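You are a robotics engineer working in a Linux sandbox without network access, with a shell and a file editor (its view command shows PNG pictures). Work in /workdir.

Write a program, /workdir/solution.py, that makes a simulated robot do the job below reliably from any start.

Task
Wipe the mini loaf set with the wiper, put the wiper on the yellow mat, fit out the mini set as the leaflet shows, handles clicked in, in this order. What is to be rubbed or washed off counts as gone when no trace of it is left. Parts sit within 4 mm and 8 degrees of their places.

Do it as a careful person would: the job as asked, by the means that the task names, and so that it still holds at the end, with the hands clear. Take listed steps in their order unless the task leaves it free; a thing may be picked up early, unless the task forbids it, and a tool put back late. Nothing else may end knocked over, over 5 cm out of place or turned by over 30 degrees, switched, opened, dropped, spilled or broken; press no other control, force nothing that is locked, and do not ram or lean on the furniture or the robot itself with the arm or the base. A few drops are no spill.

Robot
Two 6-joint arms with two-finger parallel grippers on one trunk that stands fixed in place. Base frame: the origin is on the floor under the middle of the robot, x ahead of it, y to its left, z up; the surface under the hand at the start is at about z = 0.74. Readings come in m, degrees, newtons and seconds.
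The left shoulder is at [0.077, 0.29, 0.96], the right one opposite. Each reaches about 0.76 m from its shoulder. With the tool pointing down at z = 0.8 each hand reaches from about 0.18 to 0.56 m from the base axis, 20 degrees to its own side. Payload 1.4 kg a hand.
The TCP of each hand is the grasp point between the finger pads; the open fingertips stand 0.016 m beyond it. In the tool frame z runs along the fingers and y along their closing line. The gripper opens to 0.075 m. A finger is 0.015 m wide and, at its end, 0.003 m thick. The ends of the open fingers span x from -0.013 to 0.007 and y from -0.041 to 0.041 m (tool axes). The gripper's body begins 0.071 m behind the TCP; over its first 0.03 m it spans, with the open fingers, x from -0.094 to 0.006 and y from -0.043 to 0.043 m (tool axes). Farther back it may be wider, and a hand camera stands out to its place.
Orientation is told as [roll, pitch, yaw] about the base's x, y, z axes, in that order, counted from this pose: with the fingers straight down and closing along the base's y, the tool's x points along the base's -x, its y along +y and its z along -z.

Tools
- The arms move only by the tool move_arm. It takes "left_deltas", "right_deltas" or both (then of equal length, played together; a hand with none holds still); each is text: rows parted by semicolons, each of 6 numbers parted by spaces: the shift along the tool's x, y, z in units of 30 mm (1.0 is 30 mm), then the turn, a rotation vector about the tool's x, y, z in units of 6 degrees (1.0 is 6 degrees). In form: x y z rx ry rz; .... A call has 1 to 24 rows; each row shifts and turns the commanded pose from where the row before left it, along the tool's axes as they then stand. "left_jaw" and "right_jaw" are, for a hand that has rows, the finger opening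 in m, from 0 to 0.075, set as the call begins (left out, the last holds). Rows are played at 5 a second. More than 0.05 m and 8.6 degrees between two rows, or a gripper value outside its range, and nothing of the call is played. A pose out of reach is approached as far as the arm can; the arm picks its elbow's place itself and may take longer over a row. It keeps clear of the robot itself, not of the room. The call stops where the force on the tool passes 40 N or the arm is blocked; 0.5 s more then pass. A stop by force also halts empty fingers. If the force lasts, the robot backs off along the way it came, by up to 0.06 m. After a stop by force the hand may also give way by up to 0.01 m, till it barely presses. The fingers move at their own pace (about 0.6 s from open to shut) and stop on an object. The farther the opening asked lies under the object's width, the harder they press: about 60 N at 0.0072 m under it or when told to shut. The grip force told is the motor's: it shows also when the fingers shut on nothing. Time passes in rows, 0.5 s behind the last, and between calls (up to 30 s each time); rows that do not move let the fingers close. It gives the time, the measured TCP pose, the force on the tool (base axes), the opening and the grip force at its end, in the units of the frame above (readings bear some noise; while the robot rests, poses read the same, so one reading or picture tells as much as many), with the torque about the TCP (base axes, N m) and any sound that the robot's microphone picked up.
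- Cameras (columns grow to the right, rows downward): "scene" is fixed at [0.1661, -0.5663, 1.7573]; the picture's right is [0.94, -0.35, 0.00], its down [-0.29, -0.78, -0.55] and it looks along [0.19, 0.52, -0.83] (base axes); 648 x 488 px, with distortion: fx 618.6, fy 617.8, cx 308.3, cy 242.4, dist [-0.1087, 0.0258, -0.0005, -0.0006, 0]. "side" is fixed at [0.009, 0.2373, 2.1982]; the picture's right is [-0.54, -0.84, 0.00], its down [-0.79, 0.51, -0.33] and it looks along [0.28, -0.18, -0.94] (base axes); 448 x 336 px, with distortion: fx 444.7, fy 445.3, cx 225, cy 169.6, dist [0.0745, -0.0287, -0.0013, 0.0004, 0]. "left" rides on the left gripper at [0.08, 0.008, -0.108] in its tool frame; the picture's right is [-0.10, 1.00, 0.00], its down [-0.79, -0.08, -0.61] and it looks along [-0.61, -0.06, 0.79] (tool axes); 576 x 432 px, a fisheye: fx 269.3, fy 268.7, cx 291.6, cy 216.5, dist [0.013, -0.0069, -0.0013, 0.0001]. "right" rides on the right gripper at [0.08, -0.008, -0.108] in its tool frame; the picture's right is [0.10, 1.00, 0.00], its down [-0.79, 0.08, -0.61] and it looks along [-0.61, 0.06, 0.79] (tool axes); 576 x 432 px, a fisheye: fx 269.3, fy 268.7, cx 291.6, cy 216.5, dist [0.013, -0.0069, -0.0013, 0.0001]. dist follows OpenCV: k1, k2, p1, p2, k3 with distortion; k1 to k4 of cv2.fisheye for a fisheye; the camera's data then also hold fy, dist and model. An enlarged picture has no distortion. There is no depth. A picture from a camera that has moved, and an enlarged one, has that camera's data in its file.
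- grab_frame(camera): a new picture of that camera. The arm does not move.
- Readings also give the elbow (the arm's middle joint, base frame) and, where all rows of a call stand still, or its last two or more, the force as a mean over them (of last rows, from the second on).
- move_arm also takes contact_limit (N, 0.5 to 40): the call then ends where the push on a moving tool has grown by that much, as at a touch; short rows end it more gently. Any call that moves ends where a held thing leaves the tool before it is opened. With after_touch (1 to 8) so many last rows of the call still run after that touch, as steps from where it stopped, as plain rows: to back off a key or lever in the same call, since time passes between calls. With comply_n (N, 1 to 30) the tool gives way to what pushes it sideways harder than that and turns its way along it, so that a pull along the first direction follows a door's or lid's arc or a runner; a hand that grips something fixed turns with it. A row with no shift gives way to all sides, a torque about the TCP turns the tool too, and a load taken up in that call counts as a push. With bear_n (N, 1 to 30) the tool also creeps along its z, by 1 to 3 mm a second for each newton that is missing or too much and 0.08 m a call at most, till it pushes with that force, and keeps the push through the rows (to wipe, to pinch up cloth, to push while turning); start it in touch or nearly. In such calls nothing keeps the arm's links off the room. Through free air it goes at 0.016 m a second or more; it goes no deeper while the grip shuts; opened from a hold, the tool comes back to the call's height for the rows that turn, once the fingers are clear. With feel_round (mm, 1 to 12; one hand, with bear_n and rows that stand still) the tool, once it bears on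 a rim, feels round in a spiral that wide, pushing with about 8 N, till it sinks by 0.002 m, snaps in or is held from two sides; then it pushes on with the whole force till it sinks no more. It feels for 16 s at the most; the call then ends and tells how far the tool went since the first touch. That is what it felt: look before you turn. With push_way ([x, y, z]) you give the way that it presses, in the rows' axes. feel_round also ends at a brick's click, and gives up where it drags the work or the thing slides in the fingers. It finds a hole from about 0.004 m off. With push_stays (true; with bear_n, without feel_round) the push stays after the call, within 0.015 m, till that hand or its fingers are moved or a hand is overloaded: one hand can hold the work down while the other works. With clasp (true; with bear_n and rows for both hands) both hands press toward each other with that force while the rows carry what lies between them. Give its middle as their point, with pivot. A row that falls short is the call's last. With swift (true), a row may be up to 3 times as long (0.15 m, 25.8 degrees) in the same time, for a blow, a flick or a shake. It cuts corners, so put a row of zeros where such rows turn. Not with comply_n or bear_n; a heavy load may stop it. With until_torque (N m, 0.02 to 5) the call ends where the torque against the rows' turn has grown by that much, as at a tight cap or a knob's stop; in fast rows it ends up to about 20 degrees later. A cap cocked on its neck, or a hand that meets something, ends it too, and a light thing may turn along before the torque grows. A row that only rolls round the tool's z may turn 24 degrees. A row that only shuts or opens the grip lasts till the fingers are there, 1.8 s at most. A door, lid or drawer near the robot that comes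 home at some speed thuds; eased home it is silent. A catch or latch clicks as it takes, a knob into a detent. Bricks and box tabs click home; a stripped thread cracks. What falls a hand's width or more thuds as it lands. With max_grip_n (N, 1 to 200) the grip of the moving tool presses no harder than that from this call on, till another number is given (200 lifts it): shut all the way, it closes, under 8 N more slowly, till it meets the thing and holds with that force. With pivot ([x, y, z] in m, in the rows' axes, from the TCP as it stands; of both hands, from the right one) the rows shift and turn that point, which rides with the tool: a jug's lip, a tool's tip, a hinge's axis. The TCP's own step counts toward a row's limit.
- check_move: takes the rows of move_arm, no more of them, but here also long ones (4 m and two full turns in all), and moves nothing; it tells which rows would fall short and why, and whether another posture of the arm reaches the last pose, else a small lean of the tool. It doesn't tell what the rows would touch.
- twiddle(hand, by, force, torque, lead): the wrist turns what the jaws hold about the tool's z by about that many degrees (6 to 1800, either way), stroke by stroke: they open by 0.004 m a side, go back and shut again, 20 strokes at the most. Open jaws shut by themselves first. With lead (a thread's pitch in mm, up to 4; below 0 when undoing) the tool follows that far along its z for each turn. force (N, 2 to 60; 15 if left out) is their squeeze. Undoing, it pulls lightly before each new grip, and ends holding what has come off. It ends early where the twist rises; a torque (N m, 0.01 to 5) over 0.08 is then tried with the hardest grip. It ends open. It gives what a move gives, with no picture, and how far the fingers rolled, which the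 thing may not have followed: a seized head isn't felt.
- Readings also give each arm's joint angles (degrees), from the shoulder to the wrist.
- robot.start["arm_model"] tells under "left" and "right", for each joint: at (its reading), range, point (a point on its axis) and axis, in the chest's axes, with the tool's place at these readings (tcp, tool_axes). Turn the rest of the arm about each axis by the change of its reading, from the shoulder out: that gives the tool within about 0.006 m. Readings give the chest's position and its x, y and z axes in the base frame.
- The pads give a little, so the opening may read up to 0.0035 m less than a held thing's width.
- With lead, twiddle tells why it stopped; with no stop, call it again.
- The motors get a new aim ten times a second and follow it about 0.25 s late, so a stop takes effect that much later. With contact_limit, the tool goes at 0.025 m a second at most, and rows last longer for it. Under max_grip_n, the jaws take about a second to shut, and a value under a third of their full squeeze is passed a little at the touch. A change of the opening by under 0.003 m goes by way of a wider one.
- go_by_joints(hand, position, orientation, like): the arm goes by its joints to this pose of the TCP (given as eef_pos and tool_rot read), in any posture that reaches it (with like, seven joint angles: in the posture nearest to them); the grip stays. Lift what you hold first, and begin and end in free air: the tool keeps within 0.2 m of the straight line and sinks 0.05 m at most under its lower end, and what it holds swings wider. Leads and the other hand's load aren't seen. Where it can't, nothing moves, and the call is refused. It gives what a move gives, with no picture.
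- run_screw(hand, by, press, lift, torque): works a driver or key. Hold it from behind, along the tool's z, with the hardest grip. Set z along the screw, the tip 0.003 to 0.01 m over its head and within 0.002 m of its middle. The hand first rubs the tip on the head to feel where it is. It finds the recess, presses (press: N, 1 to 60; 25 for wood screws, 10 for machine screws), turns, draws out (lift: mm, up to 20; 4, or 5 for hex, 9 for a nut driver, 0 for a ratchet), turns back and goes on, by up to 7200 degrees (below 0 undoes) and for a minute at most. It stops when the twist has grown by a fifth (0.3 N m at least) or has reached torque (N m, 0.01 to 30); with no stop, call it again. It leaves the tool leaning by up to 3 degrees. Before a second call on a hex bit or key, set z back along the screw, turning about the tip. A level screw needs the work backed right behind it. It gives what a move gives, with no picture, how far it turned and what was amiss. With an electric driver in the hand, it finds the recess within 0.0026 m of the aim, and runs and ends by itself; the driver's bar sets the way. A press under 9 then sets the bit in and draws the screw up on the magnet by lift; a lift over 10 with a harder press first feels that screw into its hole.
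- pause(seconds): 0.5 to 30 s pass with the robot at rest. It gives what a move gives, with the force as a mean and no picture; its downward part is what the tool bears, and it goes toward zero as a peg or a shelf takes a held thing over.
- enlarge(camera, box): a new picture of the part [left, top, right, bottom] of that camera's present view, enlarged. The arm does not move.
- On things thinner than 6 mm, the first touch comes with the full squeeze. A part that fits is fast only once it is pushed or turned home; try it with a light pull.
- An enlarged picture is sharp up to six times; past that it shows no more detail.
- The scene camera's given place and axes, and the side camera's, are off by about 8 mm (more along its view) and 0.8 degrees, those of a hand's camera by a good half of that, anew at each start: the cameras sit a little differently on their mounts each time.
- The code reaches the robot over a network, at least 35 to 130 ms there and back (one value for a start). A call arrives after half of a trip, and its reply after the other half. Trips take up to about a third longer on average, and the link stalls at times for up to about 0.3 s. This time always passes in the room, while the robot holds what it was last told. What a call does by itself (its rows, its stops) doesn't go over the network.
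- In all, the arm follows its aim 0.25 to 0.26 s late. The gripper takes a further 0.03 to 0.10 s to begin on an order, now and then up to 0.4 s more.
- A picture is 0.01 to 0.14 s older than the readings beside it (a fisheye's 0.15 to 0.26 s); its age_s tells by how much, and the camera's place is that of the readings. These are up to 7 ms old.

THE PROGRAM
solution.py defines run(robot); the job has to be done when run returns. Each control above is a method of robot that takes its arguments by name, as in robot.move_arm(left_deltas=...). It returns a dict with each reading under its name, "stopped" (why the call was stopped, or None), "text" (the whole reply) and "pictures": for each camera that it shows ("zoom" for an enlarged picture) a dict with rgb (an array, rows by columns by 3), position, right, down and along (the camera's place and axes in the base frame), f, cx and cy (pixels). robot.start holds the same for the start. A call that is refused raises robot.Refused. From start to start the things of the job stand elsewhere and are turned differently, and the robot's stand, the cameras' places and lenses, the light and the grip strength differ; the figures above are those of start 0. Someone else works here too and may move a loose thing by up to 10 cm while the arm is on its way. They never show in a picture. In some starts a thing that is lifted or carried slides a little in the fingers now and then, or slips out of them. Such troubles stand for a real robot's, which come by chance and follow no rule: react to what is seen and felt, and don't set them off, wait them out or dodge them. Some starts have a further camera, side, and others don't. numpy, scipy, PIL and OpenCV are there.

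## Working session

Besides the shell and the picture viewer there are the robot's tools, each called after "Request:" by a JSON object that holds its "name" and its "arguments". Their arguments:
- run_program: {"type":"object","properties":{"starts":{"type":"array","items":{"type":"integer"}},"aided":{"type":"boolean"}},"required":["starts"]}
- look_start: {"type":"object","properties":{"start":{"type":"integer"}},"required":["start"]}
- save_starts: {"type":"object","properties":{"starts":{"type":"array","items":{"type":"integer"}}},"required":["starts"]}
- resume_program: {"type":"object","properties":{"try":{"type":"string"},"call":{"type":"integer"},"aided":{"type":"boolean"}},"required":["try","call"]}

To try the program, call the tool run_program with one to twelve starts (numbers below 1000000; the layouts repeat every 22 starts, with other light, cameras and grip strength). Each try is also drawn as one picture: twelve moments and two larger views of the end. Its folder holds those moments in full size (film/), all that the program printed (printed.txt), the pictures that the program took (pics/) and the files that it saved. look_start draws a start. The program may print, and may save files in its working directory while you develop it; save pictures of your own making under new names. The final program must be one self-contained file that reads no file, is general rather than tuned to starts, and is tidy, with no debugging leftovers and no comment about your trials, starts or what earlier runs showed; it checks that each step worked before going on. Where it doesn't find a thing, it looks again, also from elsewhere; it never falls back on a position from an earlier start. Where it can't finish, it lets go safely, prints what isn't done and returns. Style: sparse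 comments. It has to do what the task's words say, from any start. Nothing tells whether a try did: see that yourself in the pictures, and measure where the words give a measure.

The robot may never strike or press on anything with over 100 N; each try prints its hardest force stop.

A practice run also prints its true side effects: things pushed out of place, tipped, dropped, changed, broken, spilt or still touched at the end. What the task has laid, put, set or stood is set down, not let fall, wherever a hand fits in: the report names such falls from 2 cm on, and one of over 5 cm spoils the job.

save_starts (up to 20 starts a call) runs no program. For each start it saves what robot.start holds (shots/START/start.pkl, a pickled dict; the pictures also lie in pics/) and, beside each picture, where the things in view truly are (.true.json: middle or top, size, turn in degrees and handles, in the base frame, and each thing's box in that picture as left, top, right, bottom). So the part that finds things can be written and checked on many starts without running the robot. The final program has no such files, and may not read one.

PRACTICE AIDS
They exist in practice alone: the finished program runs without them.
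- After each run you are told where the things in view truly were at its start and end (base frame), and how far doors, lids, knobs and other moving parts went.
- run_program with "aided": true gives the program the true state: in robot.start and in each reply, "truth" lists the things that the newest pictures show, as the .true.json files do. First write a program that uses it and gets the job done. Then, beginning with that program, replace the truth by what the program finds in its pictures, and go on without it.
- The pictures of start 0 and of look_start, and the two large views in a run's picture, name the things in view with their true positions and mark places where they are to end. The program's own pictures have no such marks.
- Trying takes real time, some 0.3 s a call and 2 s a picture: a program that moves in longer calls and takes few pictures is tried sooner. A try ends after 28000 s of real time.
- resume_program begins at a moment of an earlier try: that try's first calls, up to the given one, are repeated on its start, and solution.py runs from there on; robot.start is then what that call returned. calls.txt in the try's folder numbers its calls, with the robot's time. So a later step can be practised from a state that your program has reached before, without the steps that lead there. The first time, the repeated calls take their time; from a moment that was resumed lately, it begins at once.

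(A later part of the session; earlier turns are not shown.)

View /workdir/tmp/m.png

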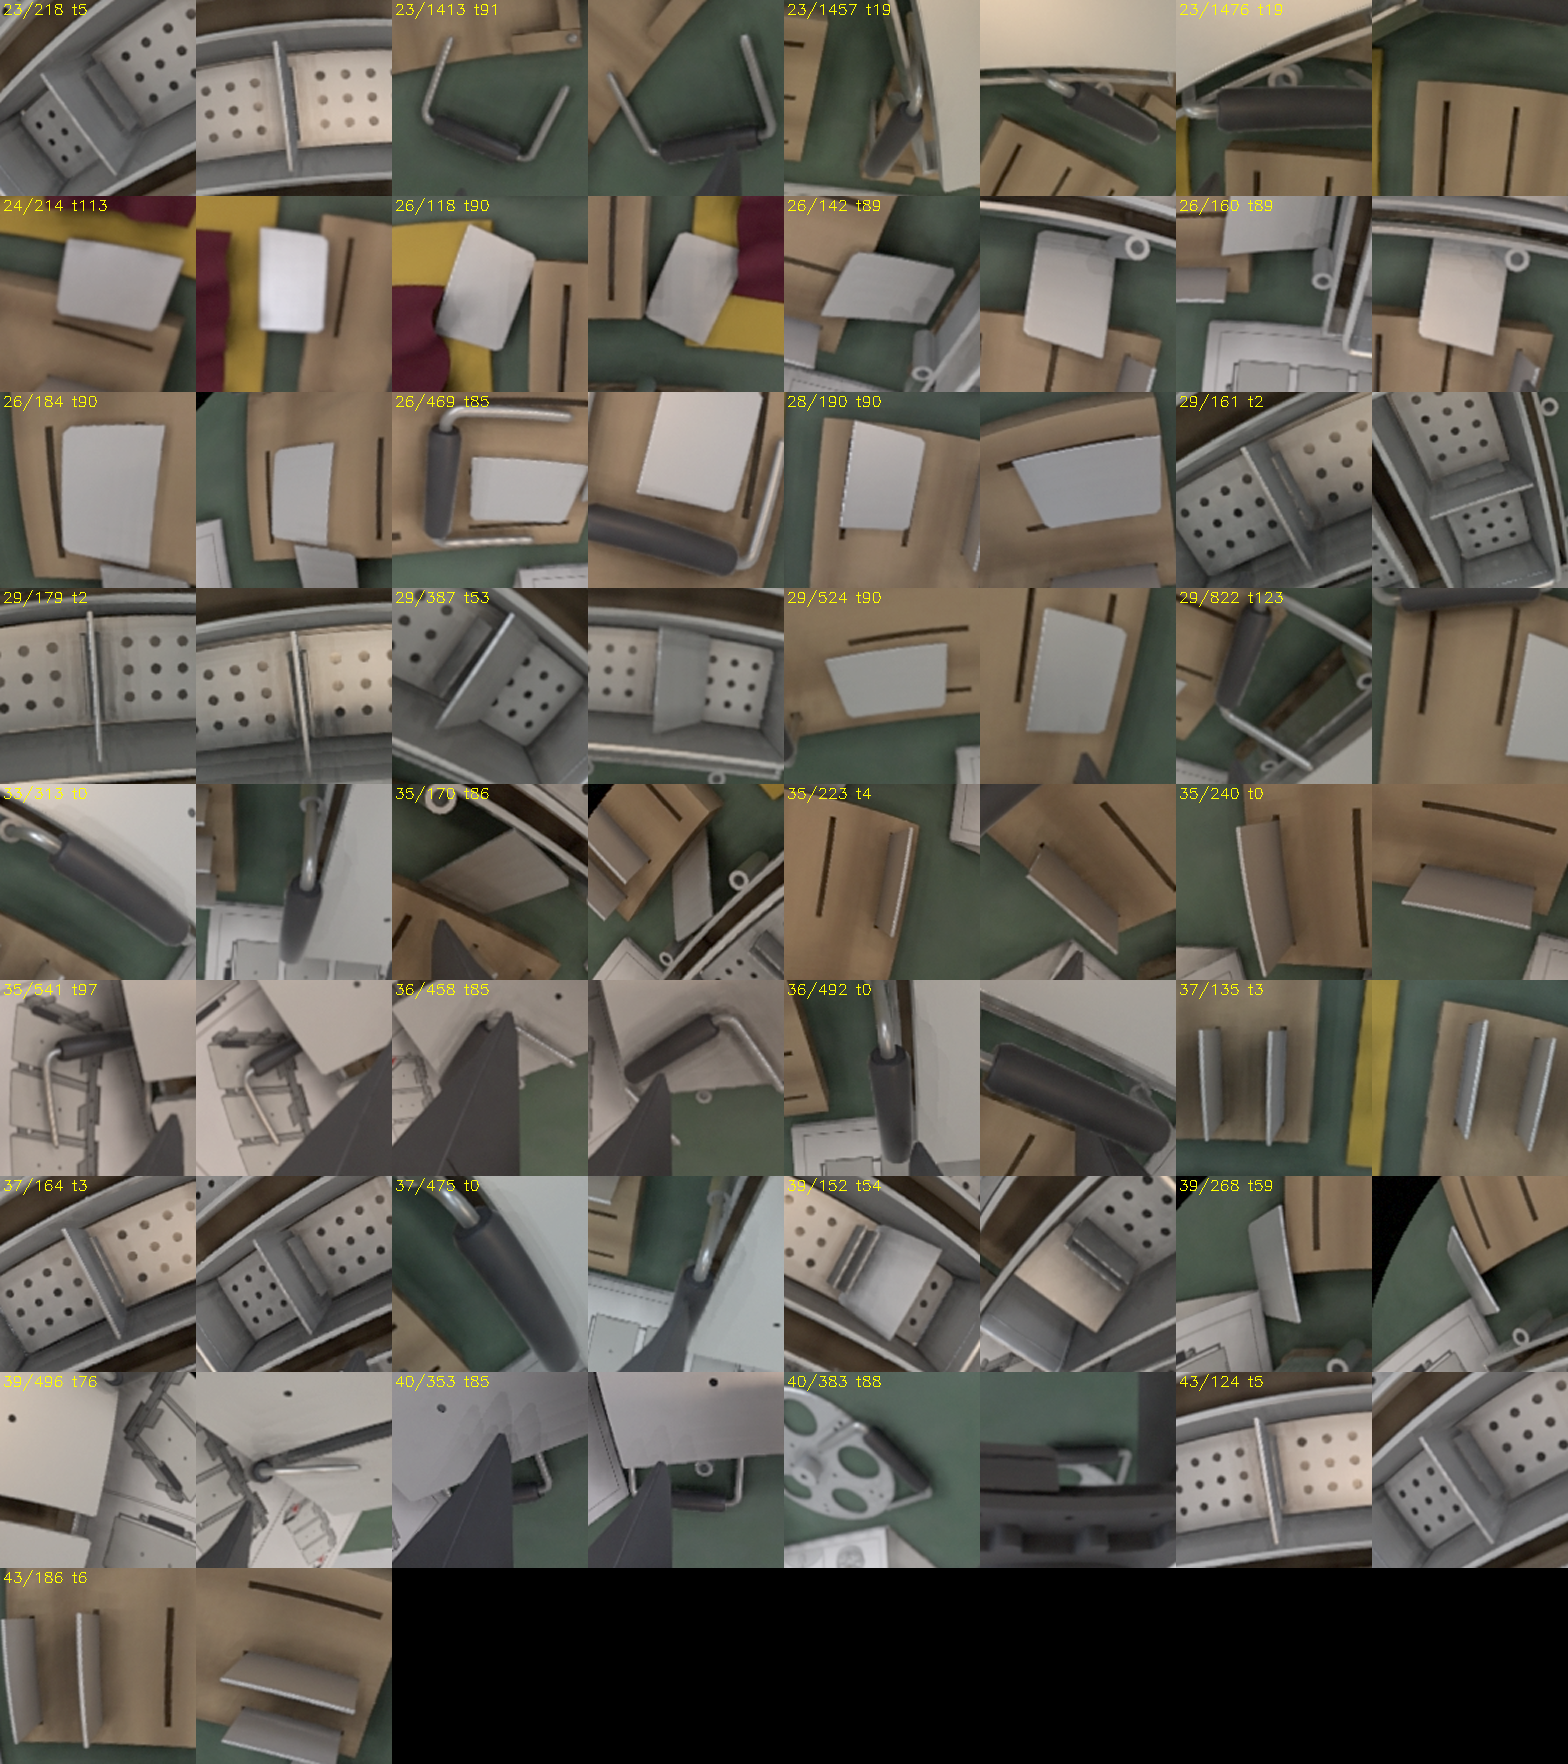

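```bash
cd /workdir && ls && wc -l src/* && cat mk && cat ed.py && cat lg
```

```text
__pycache__
dev.py
ed.py
fake.py
lg
mk
mont.py
old
pics
py
runs
shots
solution.py
src
src_run020
src_run021
src_run023
start0
tmp
w
   128 src/a_geom.py
   346 src/b_vision.py
   165 src/c_shapes.py
    90 src/d_belief.py
   236 src/e_arm.py
    68 src/f_kinds.py
   188 src/g_cell.py
   340 src/h_hands.py
   174 src/i_wipe.py
   251 src/j_job.py
    14 src/k_run.py
   153 src/z_dev.py
  2153 total
#!/bin/bash
cd /workdir
if [ "$1" = final ]; then cat src/[a-y]_*.py | grep -v '# dev$' > solution.py; else cat src/[a-z]_*.py "$@" > solution.py; fi
python3 -m py_compile solution.py && wc -l solution.py
def sub(name, *pairs):
    p='/workdir/src/'+[f for f in __import__('os').listdir('/workdir/src') if f.startswith(name+'_')][0]
    s=open(p).read()
    for a,b in zip(pairs[::2],pairs[1::2]):
        assert s.count(a)==1,(s.count(a),a)
        s=s.replace(a,b)
    open(p,'w').write(s)
def between(name,start,end,new):
    p='/workdir/src/'+[f for f in __import__('os').listdir('/workdir/src') if f.startswith(name+'_')][0]
    s=open(p).read(); assert s.count(start)==1,start
    i=s.index(start); j=s.index(end,i+1) if end else len(s)
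    open(p,'w').write(s[:i]+new+s[j:])
#!/bin/bash
# lg RUN START [from-pattern] : the log without routine lines
f=$(ls -d /workdir/runs/$(printf %03d $1)_start$2)/log.txt
sed -n "/${3:-^}/,\$p" $f | grep -vE '^ +(File|~|\^)|^    [a-z(]|^$' | grep -vE "${HIDE:-zzzz}" | cut -c1-${W:-170}
```

```bash
cd /workdir && cat src/a_geom.py src/c_shapes.py src/d_belief.py
```

```text
import cv2
import numpy as np
from scipy import ndimage
from scipy.linalg import block_diag
from scipy.spatial import ConvexHull
from scipy.spatial.transform import Rotation

MM = 0.001
TABLE = 0.74
DOWN = np.diag([-1.0, 1.0, -1.0])
inv = np.linalg.inv
norm = np.linalg.norm


# ---------------------------------------------------------------- poses

def rotmat(v):
    return Rotation.from_rotvec(v).as_matrix()


def rotvec(R):
    return Rotation.from_matrix(R).as_rotvec()


def turn(axis, deg):
    a, i = np.radians(deg), 'xyz'.index(axis)
    j, k, R = (i + 1) % 3, (i + 2) % 3, np.zeros(np.shape(a) + (3, 3))
    R[..., i, i], R[..., j, j], R[..., k, k], R[..., k, j], R[..., j, k] = 1, np.cos(a), np.cos(a), np.sin(a), -np.sin(a)
    return R


def frame(p=(0, 0, 0), R=np.eye(3)):
    T = np.zeros(np.broadcast_shapes(np.shape(p)[:-1], np.shape(R)[:-2]) + (4, 4))
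    T[..., :3, :3], T[..., :3, 3], T[..., 3, 3] = R, p, 1
    return T


def offset(x=0.0, y=0.0, z=0.0, R=np.eye(3)):
    """A pose whose shift is given in mm."""
    return frame(np.stack(np.broadcast_arrays(x, y, z), -1) * MM, R)


def grid(*ranges):
    """All combinations of the values, one array for each range."""
    return [v.ravel() for v in np.meshgrid(*ranges, indexing='ij')]


def flat(x, y, yaw=0.0, z=TABLE):
    return frame(np.stack(np.broadcast_arrays(x, y, z), -1), turn('z', yaw))


def tool(p, yaw=0.0, lean=0.0):
    """Tool pose; with lean above 0 the fingers point away from the hand's camera."""
    return frame(p, turn('z', yaw) @ turn('y', np.negative(lean)) @ DOWN)


def tips(x, y, z, yaw=0.0, lean=0.0, roll=0.0):
    """Tool pose with the fingertips at a place given in mm; the roll is about the x axis of that place."""
    return offset(x, y, z, turn('x', roll) @ turn('z', yaw) @ turn('y', np.negative(lean)) @ DOWN) @ offset(z=-16)


def raised(T, mm):
    return offset(z=mm) @ T


def backed(T, mm):
    """A tool pose drawn up within the plane between its fingers."""
    closing = T[..., :3, 1]
    return frame(unit([0, 0, 1] - closing * closing[..., 2:]) * mm * MM) @ T


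def apply(T, P):
    P = np.asarray(P, float)
    return P @ np.swapaxes(T[..., :3, :3], -1, -2) + (T[..., None, :3, 3] if T.ndim > 2 else T[:3, 3])


def yaw_of(T):
    return np.degrees(np.arctan2(T[1, 0], T[0, 0]))


def upright(T):
    return flat(*T[:2, 3], yaw_of(T), T[2, 3])


def tilt_of(T):
    return np.degrees(np.arccos(np.clip(T[2, 2], -1, 1)))


def wrap(deg, period=360.0):
    return (deg + period / 2) % period - period / 2


def unit(v):
    return v / (norm(v, axis=-1, keepdims=True) + 1e-12)


def twist(v):
    return frame(v[:3], rotmat(v[3:]))


def untwist(T):
    return np.r_[T[:3, 3], rotvec(T[:3, :3])]


def between(A, B, share):
    return frame(A[:3, 3] + share * (B[:3, 3] - A[:3, 3]),
                 A[:3, :3] @ rotmat(share * rotvec(A[:3, :3].T @ B[:3, :3])))


def gap(A, B):
    """Distance in mm and angle in degrees between two poses."""
    v = untwist(inv(A) @ B)
    return norm(v[:3]) / MM, np.degrees(norm(v[3:]))


def adjoint(T):
    R = T[:3, :3]
    return np.block([[R, np.cross(T[:3, 3], R.T).T], [np.zeros((3, 3)), R]])


def spread(mm, deg):
    """Covariance of a twist from deviations in mm and degrees."""
    return np.diag(np.r_[np.broadcast_to(mm, 3) * MM, np.radians(np.broadcast_to(deg, 3))] ** 2)


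def carried(cov, T):
    A = adjoint(T)
    return A @ cov @ A.T


# ---------------------------------------------------------------- shapes (mm, z from the table or the thing's foot)

PITCH = 98.0
RIM_X, RIM_Y, RIM_Z, BEAD = 80.2, 37.3, 55.9, 2.3
TIN_X, TIN_Y, TIN_Z = 71.0, 28.0, 7.5
SOCKET_X, SOCKET_Y, SOCKET_Z, BAR_Z = 40.0, 151.9, 46.7, 60.6


def set_shape():
    s = Shape()
    bead = [(BEAD * np.cos(a), RIM_Z + BEAD * np.sin(a)) for a in np.radians(np.arange(-60, 300, 60))]
    for y in (-PITCH, 0, PITCH):
        for out, z in bead[:5]:
            for k in (-1, 1):
                s.line((7 - RIM_X, y + k * (RIM_Y + out), z), (RIM_X - 7, y + k * (RIM_Y + out), z), 'rim', n=14)
                s.line((k * (RIM_X + out), y - RIM_Y + 7, z), (k * (RIM_X + out), y + RIM_Y - 7, z), 'rim', n=9)
        rings = [oblong(-RIM_X - out, RIM_X + out, y - RIM_Y - out, y + RIM_Y + out, z) for out, z in bead]
        for i in range(3):
            s.band(rings[i], rings[i + 3])
        bottom = oblong(-TIN_X, TIN_X, y - TIN_Y, y + TIN_Y, TIN_Z)
        s.band(bottom, rings[5])
        s.face(*bottom)
        for k in (-1, 1):
            s.solid(-RIM_X, RIM_X, 0, k * 3.5, 0, 51, offset(0, y + k * TIN_Y, TIN_Z, turn('x', -k * 8)))
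            s.solid(0, k * 3.5, -RIM_Y, RIM_Y, 0, 51, offset(k * TIN_X, y, TIN_Z, turn('y', k * 8)))
    s.solid(-96, 90, -157, 157, 0, TIN_Z)
    s.solid(-96, -80, -157, 157, 0, 22)
    # the leaflet leans back from just behind the set
    s.solid(0, 350, -215, 215, -30, 0, offset(96, 0, 0, turn('y', -52)))
    for k in (-1, 1):
        for x, y, z in ((80.3, 147, SOCKET_Z), (77.8, 144.5, SOCKET_Z), (80.3, 147, 22)):
            s.line((k * x, -147, z), (k * x, 147, z), 'strap', n=36)
            s.line((-78, k * y, z), (78, k * y, z), 'strap', n=20)
        s.solid(-80.3, 80.3, k * 140, k * 147, 0, SOCKET_Z)
        for x in (-SOCKET_X, SOCKET_X):
            y = k * SOCKET_Y
            s.ring((x, y, SOCKET_Z), 5.1, 'socket', 12)
            s.ring((x, y, SOCKET_Z), 3.0, 'socket', 8)
            s.line((x, y, SOCKET_Z - 22), (x, y, SOCKET_Z - 2), 'socket', 5.1, n=4)
            s.line((np.sign(x) * 80.3, k * 147, 22), (np.sign(x) * 80.3, k * 147, SOCKET_Z), 'strap', n=5)
            s.box(x - 3.5, x + 3.5, k * 147, k * 155.5, 20, SOCKET_Z)
    s.band(oblong(-80.3, 80.3, -147, 147, 22), oblong(-80.3, 80.3, -147, 147, SOCKET_Z))
    return s


def floor_shape():
    s = Shape()
    for k in (-1, 1):
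        s.line((-67, k * 26.9, 6), (67, k * 26.9, 6), 'edge', n=26)
        s.line((k * 70, -24, 6), (k * 70, 24, 6), 'edge', n=12)
        for x in (18, 32, 46, 60):
            for y in (-14, 0, 14):
                s.ring((k * x, y, 6), 2.55, 'hole', 6)
        s.line((k * 4.5, -20, 23.8), (k * 4.5, 20, 23.8), 'cheek', n=10)
        for y in (-20, 20):
            s.line((k * 4.5, y, 6), (k * 4.5, y, 23.8), 'cheek', n=4)
    s.box(-4.5, 4.5, -20, 20, 6, 23.8)
    s.face(*oblong(-70, 70, -26.9, 26.9, 6))
    s.solid(-70, 70, -26.9, 26.9, 0, 6)
    return s


def lid_shape():
    s = Shape()
    for k in (-1, 1):
        s.line((-84, k * 41.9, 9.4), (84.5, k * 41.9, 9.4), 'edge', n=32)
        s.line((-84, k * 41.9, 0), (84.5, k * 41.9, 0), 'foot', n=16)
        s.line((84.5, k * 41.9, 1), (84.5, k * 41.9, 8.4), 'foot', n=3)
        s.line((-84, k * 20, 9.4), (-84, k * 41.9, 9.4), 'edge', n=6)
        for x in (-83.6, -81.1):
            s.line((x, k * 20, 10.4), (x, k * 20, 28.3), 'tab', n=4)
    s.line((84.5, -41.9, 9.4), (84.5, 41.9, 9.4), 'edge', n=24)
    for x in (-83.6, -81.1):
        s.line((x, -20, 29.3), (x, 20, 29.3), 'tab', n=8)
    for x in (-22.6, 25.4):
        s.ring((x, 0, 9.4), 1.85, 'hole', 8)
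    s.box(-84, 84.5, -41.9, 41.9, 0, 9.4)
    s.box(-83.6, -81.1, -20, 20, 9.4, 29.3)
    return s


def rack_shape():
    s = Shape()
    for z, tag, n in ((0, 'foot', 12), (18, 'edge', 24)):
        c = oblong(-55, 55, -130.7, 41, z)
        for i in range(4):
            s.line(c[i - 1], c[i], tag, n=n)
    s.box(-55, 55, -130.7, 41, 0, 18)
    return s


def divider_shape():
    s = Shape()
    for x in (-0.8, 0.8):
        c = [(x, -27.7, 0), (x, 27.7, 0), (x, 31.4, 40), (x, -31.4, 40)]
        for i in range(4):
            s.line(c[i - 1], c[i], 'edge', n=16 if i % 2 else 12)
    for _, y, z in c:
        s.line((-0.5, y, z), (0.5, y, z), 'corner', n=5)
    s.block(oblong(-0.8, 0.8, -27.7, 27.7, 0), oblong(-0.8, 0.8, -31.4, 31.4, 40))
    s.solid(-0.8, 0.8, -31.4, 31.4, 0, 40)
    return s


def handle_shape():
    s, end, core = Shape(), Shape(), Shape()
    end.ring((0, 0, 0), 5.5, 'end', 20)
    core.block(oblong(-29.5, 29.5, -6, 6, -3.3), oblong(-29.5, 29.5, -6, 6, 3.3))
    for x in (-SOCKET_X, SOCKET_X):
        s.line((x, 0, 4), (x, 0, 52), 'leg', 2.35, n=12)
        s.ring((x, 0, 0), 1.0, 'tip', 16)
        s.block(oblong(x - 0.6, x + 0.6, -0.6, 0.6, 0), oblong(x - 1.7, x + 1.7, -1.7, 1.7, 3))
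        s.add(end, offset(31 * np.sign(x), 0, BAR_Z, turn('y', 90)))
    s.line((-28, 0, BAR_Z), (28, 0, BAR_Z), 'grip', 7.4, n=12)
    for roll in (0, 60, 120):
        s.add(core, offset(z=BAR_Z, R=turn('x', roll)))
    s.solid(-42, 42, -2.4, 2.4, 0, 63)
    s.solid(-31, 31, -7, 7, 54, 68)
    return s


SLOTS = offset(np.array([-38, 0, 38]), 0, 4)
HOLES = offset(0, np.array([-70, -112]), 4)


def loaded_rack_shape():
    s = rack_shape()
    for shape, places in ((divider_shape(), SLOTS), (handle_shape(), HOLES)):
        for T in places:
            s.add(shape, T)
    return s


def block_shape(x, y, low, high):
    s = Shape()
    s.solid(-x, x, -y, y, low, high)
    return s


def finger_shape(width):
    """The outline of the open fingers that their camera sees, in the tool's frame."""
    s, y = Shape(), width / MM / 2
    for k in (-1, 1):
        outer = [(x, k * (y + t), z) for x, t, z in
                 ((6.1, 3.35, 13.8), (6.3, 5.65, 0), (6.55, 7.63, -11.8), (7.25, 23.1, -50.8), (7.45, 24, -63))]
        for a, b, n in zip(outer, outer[1:], (5, 5, 18, 5)):
            s.line(a, b, 'edge', n=n)
        s.line((6.05, k * (y + 1.2), 15.8), (6.05, k * (y + 2.4), 15.8), 'tip', n=2)
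        if width > 0.05:
            s.line((-12.2, k * (y + 0.26), 8), (-39.2, k * (y + 1.93), -22), 'edge', n=12)
    return s


def gripper_faces(width):
    """The fingers and the body, a little stouter than they are, in the tool's frame."""
    s, y = Shape(), width / MM / 2
    for k in (-1, 1):
        cuts = [oblong(back, 7.5, k * (y + inner), k * (y + outer), z) for z, back, inner, outer in
                ((17, -7, -0.8, 4.2), (-12, -33, -0.3, 9), (-30, -55, 0, 16.5), (-51, -95, 0, 25), (-72, -95, 0, 26))]
        for lower, upper in zip(cuts, cuts[1:]):
            s.block(lower, upper)
    s.box(-95, 9, -56, 56, -62, -105)
    return s.faces


# ---------------------------------------------------------------- what is known

class Belief:
    """One Gaussian over the errors of the arms, the cameras and the things."""

    def __init__(self):
        self.cov, self.parts = np.zeros((0, 0)), []

    def renew(self, part, cov):
        if part not in self.parts:
            part.slots = np.arange(len(cov)) + len(self.cov)
            self.cov = np.pad(self.cov, (0, len(cov)))
            self.parts.append(part)
        self.cov[part.slots], self.cov[:, part.slots] = 0, 0
        self.loosen(part.slots, cov)

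    def loosen(self, slots, cov, keep=1.0):
        self.cov[slots] *= keep
        self.cov[:, slots] *= keep
        self.cov[np.ix_(slots, slots)] += cov

    def slope(self, predict, parts):
        H, back = np.zeros((6, len(self.cov))), inv(predict())
        for part in parts:
            for slot, step in zip(part.slots, 1e-6 * np.eye(len(part.slots))):
                part.nudge(step)
                H[:, slot] = untwist(back @ predict()) / 1e-6
                part.nudge(-step)
        return H

    def measure(self, predict, parts, noise, fitter):
        """Gives the expected pose and its covariance to fitter and takes up the fit that it returns."""
        prior, H = predict(), self.slope(predict, parts)
        link = self.cov @ H.T
        S = H @ link + 1e-14 * np.eye(6)
        fit = fitter(prior, S + noise)
        if fit:
            weigh = inv(S + noise)
            goal = prior @ twist(S @ weigh @ untwist(inv(prior) @ fit.T))
            for _ in range(3):
                step = link @ np.linalg.solve(S, untwist(inv(predict()) @ goal))
                for part in self.parts:
                    part.nudge(step[part.slots])
            gain = link @ weigh
            self.cov -= gain @ (S + noise - fit.cov) @ gain.T
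        return fit


class Thing:
    """A rigid thing. Its place is in the frame of what holds it (an arm, another thing or the base); None when lost."""

    def __init__(self, kind):
        self.kind, self.name, self.shape = kind, kind.name, kind.shape
        self.place = self.holder = None
        self.done = self.traced = self.clicked = False

    @property
    def pose(self):
        return self.place if self.holder is None else self.holder.pose @ self.place

    @property
    def slotted(self):
        return self.kind is DIVIDER and self.holder is not None and tilt_of(self.place) < 15

    @property
    def stance(self):
        """Its pose, less the lean that a slot allows."""
        return upright(self.pose @ offset(z=9)) @ offset(z=-9) if self.slotted else self.pose

    def points(self):
        return apply(self.pose, self.shape.P)

    def nudge(self, step):
        if self.place is not None:
            self.place = self.place @ twist(step)


class FixedCamera:
    def __init__(self, name, picture, belief):
        self.name, self.lens = name, View(picture)
        self.camera = self.lens.told
        belief.renew(self, spread([6, 6, 12], 0.6))

    def nudge(self, step):
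        self.camera = self.camera @ twist(step)

    def faces(self):
        return NO_FACES
```

```bash
cd /workdir && cat src/e_arm.py src/f_kinds.py
```

```text
# ---------------------------------------------------------------- arms

LINKS = np.array([0.264, 0.2522, 0.074])
HAND = np.array([0.044, 0.0, 0.1664])
BACKLASH = np.radians(0.14)
FRICTION = np.radians([0.27, 0.38, 0.24, 0.12, 0.22, 0.27])
STIFFNESS = np.repeat([80.0, 10.0], 3)


def joint_angles(T):
    """Angles of the six joints for tool poses in the shoulder's frame, and the degrees left before a limit."""
    x, z = T[..., :3, 0], T[..., :3, 2]
    W = T[..., :3, 3] - T[..., :3, :3] @ HAND
    swing = np.arctan2(W[..., 1], W[..., 0])
    c, s, (upper, fore, wrist) = np.cos(swing), np.sin(swing), LINKS
    pitch = np.arctan2(z[..., 0] * c + z[..., 1] * s, -z[..., 2])
    r, h = np.hypot(W[..., 0], W[..., 1]) - wrist * np.sin(pitch) - 0.02, W[..., 2] + wrist * np.cos(pitch)
    stretch = (r * r + h * h - upper ** 2 - fore ** 2) / (2 * upper * fore)
    elbow = np.arccos(np.clip(stretch, -1, 0.97))
    shoulder = np.arctan2(r, h) - np.arctan2(fore * np.sin(elbow), upper + fore * np.cos(elbow))
    ahead = np.stack([c * np.cos(pitch), s * np.cos(pitch), np.sin(pitch)], -1)
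    q = np.stack([swing, shoulder, elbow, np.pi - pitch - shoulder - elbow, np.arcsin(z[..., 1] * c - z[..., 0] * s),
                  np.arctan2((np.cross(x, ahead) * z).sum(-1), -(ahead * x).sum(-1))], -1)
    d = np.degrees(q)
    left = [(0.95 - stretch) * 120, 150 - d[..., 2], 82 - np.abs(d[..., 3] - 13.76), 80 - np.abs(d[..., 4]),
            111 - np.abs(d[..., 5]), 100 - np.abs(d[..., 0])]
    return q, np.min(left, 0)


def linkage(q):
    """Tool poses in the shoulder's frame for angles of the joints."""
    bends, d = np.cumsum(q[..., 1:4], -1), np.degrees(q)
    r, h = 0.02 + np.sin(bends) @ LINKS, np.cos(bends) @ LINKS
    R = turn('z', d[..., 0]) @ turn('y', d[..., 1:4].sum(-1) - 180) @ turn('x', d[..., 4]) @ DOWN @ turn('z', d[..., 5])
    return frame(np.stack([r * np.cos(q[..., 0]), r * np.sin(q[..., 0]), h], -1) + R @ HAND, R)


def give(q, force):
    """By how much the joints give while the fingertips press with a force."""
    at = apply(linkage(q + 1e-5 * np.eye(7, 6)), [[0, 0, 0.016]])[:, 0]
    return (at[:6] - at[6]) / 1e-5 @ force / STIFFNESS


class Arm:
    """An arm with its camera. It learns how its true pose differs from its readings and moves by the true one."""
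    DRIFT = spread(0.5, 0.1)

    def __init__(self, robot, name, belief):
        self.robot, self.name, self.belief = robot, name, belief
        self.side = s = 1 if name == 'left' else -1
        self.shoulder = frame([0.06, 0.3 * s, 0.96])
        self.lens = View(robot.start['pictures'][name])
        axes = [[-0.0976 * s, 0.9952, 0], [-0.7867, -0.0772 * s, -0.6124], [-0.6095, -0.0597 * s, 0.7905]]
        self.mount = frame([0.08, 0.0078 * s, -0.1074], Rotation.from_matrix(np.transpose(axes)).as_matrix())
        # joint zeros, sag of three joints, the base's place, the camera's seat, and what changes from move to move
        self.errors = np.r_[np.zeros(6), 0, 0.02, 0.035, np.zeros(18)]
        belief.renew(self, block_diag(np.diag(np.radians([1, 1.5, 1.5, 2.5, 2, 2]) ** 2), 0.02 ** 2 * np.eye(3),
                                      spread(7, 0.4), spread([2.7, 2.7, 6], 0.3), self.DRIFT))
        self.q, self.rested, self.parked = None, True, False
        self.held, self.grip_width, self.heard = None, 0.0, ''
        self.read(robot.start)
        self.command, self.meant, self.bias, self.adrift = self.reading, self.q, np.zeros(6), True

    def nudge(self, step):
        self.errors = self.errors + step

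    def read(self, reply):
        R = Rotation.from_euler('xyz', reply[self.name + '_tool_rot'], degrees=True).as_matrix() @ DOWN
        self.reading = frame(reply[self.name + '_eef_pos'], R)
        q = joint_angles(inv(self.shoulder) @ self.reading)[0]
        if self.q is not None:
            q[0] = np.clip(self.q[0], q[0] - BACKLASH, q[0] + BACKLASH)
        self.q, self.width = q, reply[self.name + '_gripper_width']
        self.heard += reply.get('text', '')
        self.force, self.torque = np.array(reply[self.name + '_wrist_force']), np.array(reply[self.name + '_torque'])  # dev

    def misreading(self, q):
        """By how much the joints truly stand beyond their readings."""
        levers = np.sin(np.cumsum(q[..., 1:4], -1)) * (LINKS + [0, 0, 0.056])
        error = np.zeros_like(q) + self.errors[:6]
        error[..., 1:4] += self.errors[6:9] * np.cumsum(levers[..., ::-1], -1)[..., ::-1]
        return error

    def placed(self, q):
        """The true poses of the tool at these readings of the joints."""
        return self.shoulder @ twist(self.errors[9:15]) @ linkage(q + self.misreading(q)) @ twist(self.errors[21:])

    def angles(self, T):
        """The readings at which the tool truly has the poses T, and the degrees left before a limit."""
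        true, slack = joint_angles(inv(self.shoulder @ twist(self.errors[9:15])) @ T @ inv(twist(self.errors[21:])))
        inward = -self.side * np.degrees(true[..., 0])
        return true - self.misreading(true - self.misreading(true)), np.minimum(slack, 3 * (65 - inward))

    @property
    def pose(self):
        return self.placed(self.q)

    @property
    def eye(self):
        return self.mount @ twist(self.errors[15:21])

    @property
    def camera(self):
        return self.pose @ self.eye

    def faces(self):
        return apply(inv(self.eye), gripper_faces(self.width))

    def send(self, commands, jaw=None, **options):
        """Plays commanded poses as rows; False where the call was cut short."""
        self.rested = self.parked = False
        for first in range(0, len(commands), 24):
            rows = []
            for T in commands[first:first + 24]:
                step = untwist(inv(self.command) @ T) / np.repeat([0.03, np.radians(6)], 3)
                rows.append(' '.join('%.5f' % v for v in step))
                self.command = T
            if jaw is not None:
                options[self.name + '_jaw'] = float(np.clip(jaw, 0, 0.075))
            reply = self.robot.move_arm(**{self.name + '_deltas': ';'.join(rows)}, **options)
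            self.read(reply)
            if reply['stopped'] or 'out of reach' in reply['text']:
                self.command, self.meant, self.adrift = self.reading, self.q, True
                return False
        return True

    def play(self, path, free=True, force=(0, 0, 0), **options):
        """Follows joint angles, leading each joint by its friction and its give; in free air it learns what is left."""
        start, before, swing, commands = self.pose, self.q, self.q[0], [self.command]
        for q in path:
            way = np.tanh((q - before) / np.radians(0.08))
            T = self.shoulder @ linkage(q + self.bias + way * FRICTION + give(q, force))
            n = int(max(np.divide(gap(commands[-1], T), (48, 8.4)))) + 1
            commands += [between(commands[-1], T, (i + 1) / n) for i in range(n)]
            before, swing = q, np.clip(swing, q[0] - 3 * BACKLASH, q[0] + 3 * BACKLASH)
        self.q = np.r_[swing, self.q[1:]]
        whole = self.send(commands[1:], **options)
        log_move(self, path, way, free)  # dev
        moved = gap(start, self.pose)[0]
        if whole:
            self.meant = path[-1]
            if free:
                self.bias = np.clip(self.bias * np.exp(-moved / 200) + 0.6 * (self.meant - self.q), -0.035, 0.035)
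        keep = np.exp(-0.02 - moved / 80)
        self.errors[21:] *= keep
        self.belief.loosen(self.slots[21:], (1 - keep ** 2) * self.DRIFT, keep)
        return whole

    def line(self, *goals, step=15, **options):
        """Straight ways through true poses, at most step mm a row."""
        path, A = [], self.placed(self.meant)
        for B in goals:
            n = int(max(np.divide(gap(A, B), (step, min(7, step / 2))))) + 1
            path += [between(A, B, (i + 1) / n) for i in range(n)]
            A = B
        return self.play(self.angles(np.array(path))[0], **options)

    def reach(self, goal, mm=1.2, tries=3):
        for _ in range(tries):
            self.line(goal, step=12)
            if gap(self.pose, goal)[0] < mm:
                break

    def jaws(self, opening, **options):
        return self.send([self.command], opening, **options)

    def regain(self):
        """Makes the commanded pose known again; the hand has to be in free air."""
        angles = Rotation.from_matrix(self.command[:3, :3] @ DOWN).as_euler('xyz', degrees=True)
        try:
            self.read(self.robot.go_by_joints(hand=self.name, position=self.command[:3, 3].tolist(),
                                              orientation=angles.tolist()))
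            self.adrift, self.rested, self.bias = False, False, np.zeros(6)
        except self.robot.Refused:
            pass


# ---------------------------------------------------------------- keeping clear

def hand_balls(opening):
    """Centres and radii of balls along the edges of the fingers, the gripper's body, the wrist and the camera."""
    y, balls = opening / MM / 2, []
    for z, back, thick in ((15, -7, 3), (8, -13, 4.3), (0, -19, 5.7), (-10, -28, 7.5), (-22, -41, 12),
                           (-36, -62, 17.5), (-50, -84, 23)):
        for k in (-1, 1):
            balls += [(x, k * (y + t), z, 1) for x, t in ((6, 1), (6, thick - 1), (back / 2, thick - 1), (back, 1.5))]
    side = max(y + 14, 38)
    balls += [(x, k * side, z, 13) for x in (-2, -30, -58, -86) for k in (-1, 0, 1) for z in (-72, -94)]
    balls += [(-44, 0, -130, 38), (-85, 0, -125, 22), (-44, 0, -175, 50), (87, 0, -116, 21)]
    balls += [(x, 0, -122, 9) for x in (10, 30, 50)]
    balls = np.array(balls, float) * MM
    return balls[:, :3], balls[:, 3]


class Room:
    """The solid boxes of things as they stand, and the table."""

    def __init__(self, things, table=TABLE):
        self.table = table
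        self.seats = np.concatenate([np.zeros((0, 4, 4))] + [t.pose @ t.shape.seats for t in things])
        self.halves = np.concatenate([np.zeros((0, 3))] + [t.shape.halves for t in things])

    def clearance(self, P, radii=0.0):
        """In mm and up to 30, for each group of balls; the last axis but one runs over a group."""
        least = np.minimum(P[..., 2] - self.table - radii, 0.03).astype(np.float32)
        radii, flat_least = np.broadcast_to(radii, least.shape).ravel(), least.reshape(-1)
        x, y, z = P.reshape(-1, 3).T.astype(np.float32)
        for T, half in zip(self.seats, self.halves):
            c, size = T[:3, 3], np.abs(T[:3, :3]) @ half + 0.03
            near = np.flatnonzero(z - radii < c[2] + size[2])
            near = near[(np.abs(x[near] - c[0]) < size[0] + radii[near]) & (np.abs(y[near] - c[1]) < size[1] + radii[near])]
            out = np.abs((np.stack([x[near], y[near], z[near]], 1) - c) @ T[:3, :3]) - half
            d = norm(np.maximum(out, 0), axis=1) + np.minimum(out.max(1), 0) - radii[near]
            flat_least[near] = np.minimum(flat_least[near], d)
        return least.min(-1) / MM

    def heights(self, P):
        """The top of what stands over points of the ground."""
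        top = np.full(P.shape[:-1], self.table)
        for T, half in zip(self.seats, self.halves):
            up = T[2, :3] + 1e-9
            low, high = ((k * np.sign(up) * half - apply(inv(T), P)) / up for k in (-1, 1))
            top = np.where(low.max(-1) < high.min(-1), np.maximum(top, high.min(-1)), top)
        return top

    def strain(self, arm, T, opening, least=0.0):
        """What speaks against tool poses: nearness to the arm's limits and to things; infinite where they fail."""
        slack = arm.angles(T)[1]
        cost, fine = np.full(slack.shape, np.inf), slack > 0
        centres, radii = hand_balls(opening)
        clear = self.clearance(apply(T[fine], centres), radii) - least
        cost[fine] = np.where(clear > 0, (np.maximum(24 - slack[fine], 0) / 10) ** 2 + (np.maximum(5 - clear, 0) / 3) ** 2,
                              np.inf)
        return cost


# ---------------------------------------------------------------- kinds of things

HALF_TURN = offset(R=turn('z', 180))
ON_TABLE = spread([3, 3, 0.3], [0.1, 0.1, 2])


class Grips:
    """Tool poses in a thing's frame, with their cost, the opening to come with and the width to be held."""

    def __init__(self, poses, cost, opening, width):
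        self.poses, self.cost, self.opening, self.width = poses, cost, opening, width


class Kind:
    """A shape with the turns to try when it is sought, the ways to hold it, and how it lies when it has fallen."""

    def __init__(self, name, shape, yaws=None, grips=(), rest=np.eye(4), least=0.55):
        self.name, self.shape, self.yaws, self.grips, self.rest, self.least = name, shape, yaws, grips, rest, least


def plate_grips(x, heights, shifts, leans, opening, thickness):
    """Grips from above on the faces of an upright plate that faces along x."""
    z, shift, lean, way = grid(heights, shifts, leans, (-1, 1))
    cost = ((lean - 20) / 16) ** 2 + shift / 12 + (z - min(heights)) / 6
    return Grips(tips(x, way * shift, z, 90 * way, lean), cost, opening, thickness)


def edge_grips():
    """Grips across a divider's upper corners."""
    lean, yaw = grid((15, 25, 35), (0, 180))
    return Grips(tips(0, 0, 40, yaw, lean) @ offset(z=10), 3 + ((lean - 20) / 16) ** 2, 0.075, 0.0625)


def handle_grips():
    shift, lean, roll, way = grid((0, -10), (15, 28, 38, 46), (-55, -45, -35, -20, 0, 20, 35, 45, 55), (-1, 1))
    poses = offset(z=BAR_Z, R=turn('x', roll)) @ tips(way * (shift + 11 * np.tan(np.radians(lean))), 0, -10, 90 - 90 * way, lean)
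    return Grips(poses, ((lean - 25) / 18) ** 2 + ((np.abs(roll) - 15) / 30) ** 2 - shift / 20, 0.029, 0.0146)


SQUARE, HALF_ROUND, ROUND = np.arange(-24, 25, 3), np.arange(-90, 90, 4), np.arange(-180, 180, 6)
SET = Kind('loaf set', set_shape(), SQUARE, least=0.4)
RACK = Kind('rack', rack_shape(), SQUARE, least=0.45)
FLOOR = Kind('false floor', floor_shape(), HALF_ROUND, [plate_grips(0, (13, 16), (0, 9), (12, 20, 27, 33), 0.03, 0.009)])
DIVIDER = Kind('divider', divider_shape(), ROUND,
               [plate_grips(0, (26, 29), (0, 10), (12, 20, 28, 35, 41), 0.024, 0.0016), edge_grips()],
               offset(-20, 0, 0.8, turn('y', 90)))
LID = Kind('lid', lid_shape(), HALF_ROUND, [plate_grips(-82.3, (15.5,), (0,), (8, 16, 25, 34, 41), 0.024, 0.0024)])
HANDLE = Kind('handle', handle_shape(), ROUND, [handle_grips()], offset(0, 35, 1.2, turn('x', 84)), 0.42)
CLOTH = Kind('wiper', block_shape(60, 60, -10, 85))


def reddish(rgb):
    r, g, b = np.moveaxis(rgb.astype(float) + 3, -1, 0)
    return (r > 1.65 * g) & (r > 1.3 * b) & (b > 0.75 * g)


def yellowish(rgb):
    r, g, b = np.moveaxis(rgb.astype(float) + 3, -1, 0)
    return (g > 1.65 * b) & (r > g) & (r < 1.65 * g)


def largest_patch(mask, least, thin=3):
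    """The largest patch of a mask once its thin parts are gone; None if it has too few cells."""
    labels, n = ndimage.label(ndimage.binary_opening(mask, np.ones((thin, thin))))
    sizes = np.bincount(labels.ravel(), minlength=2)[1:]
    return labels == sizes.argmax() + 1 if sizes.max() >= least else None
```

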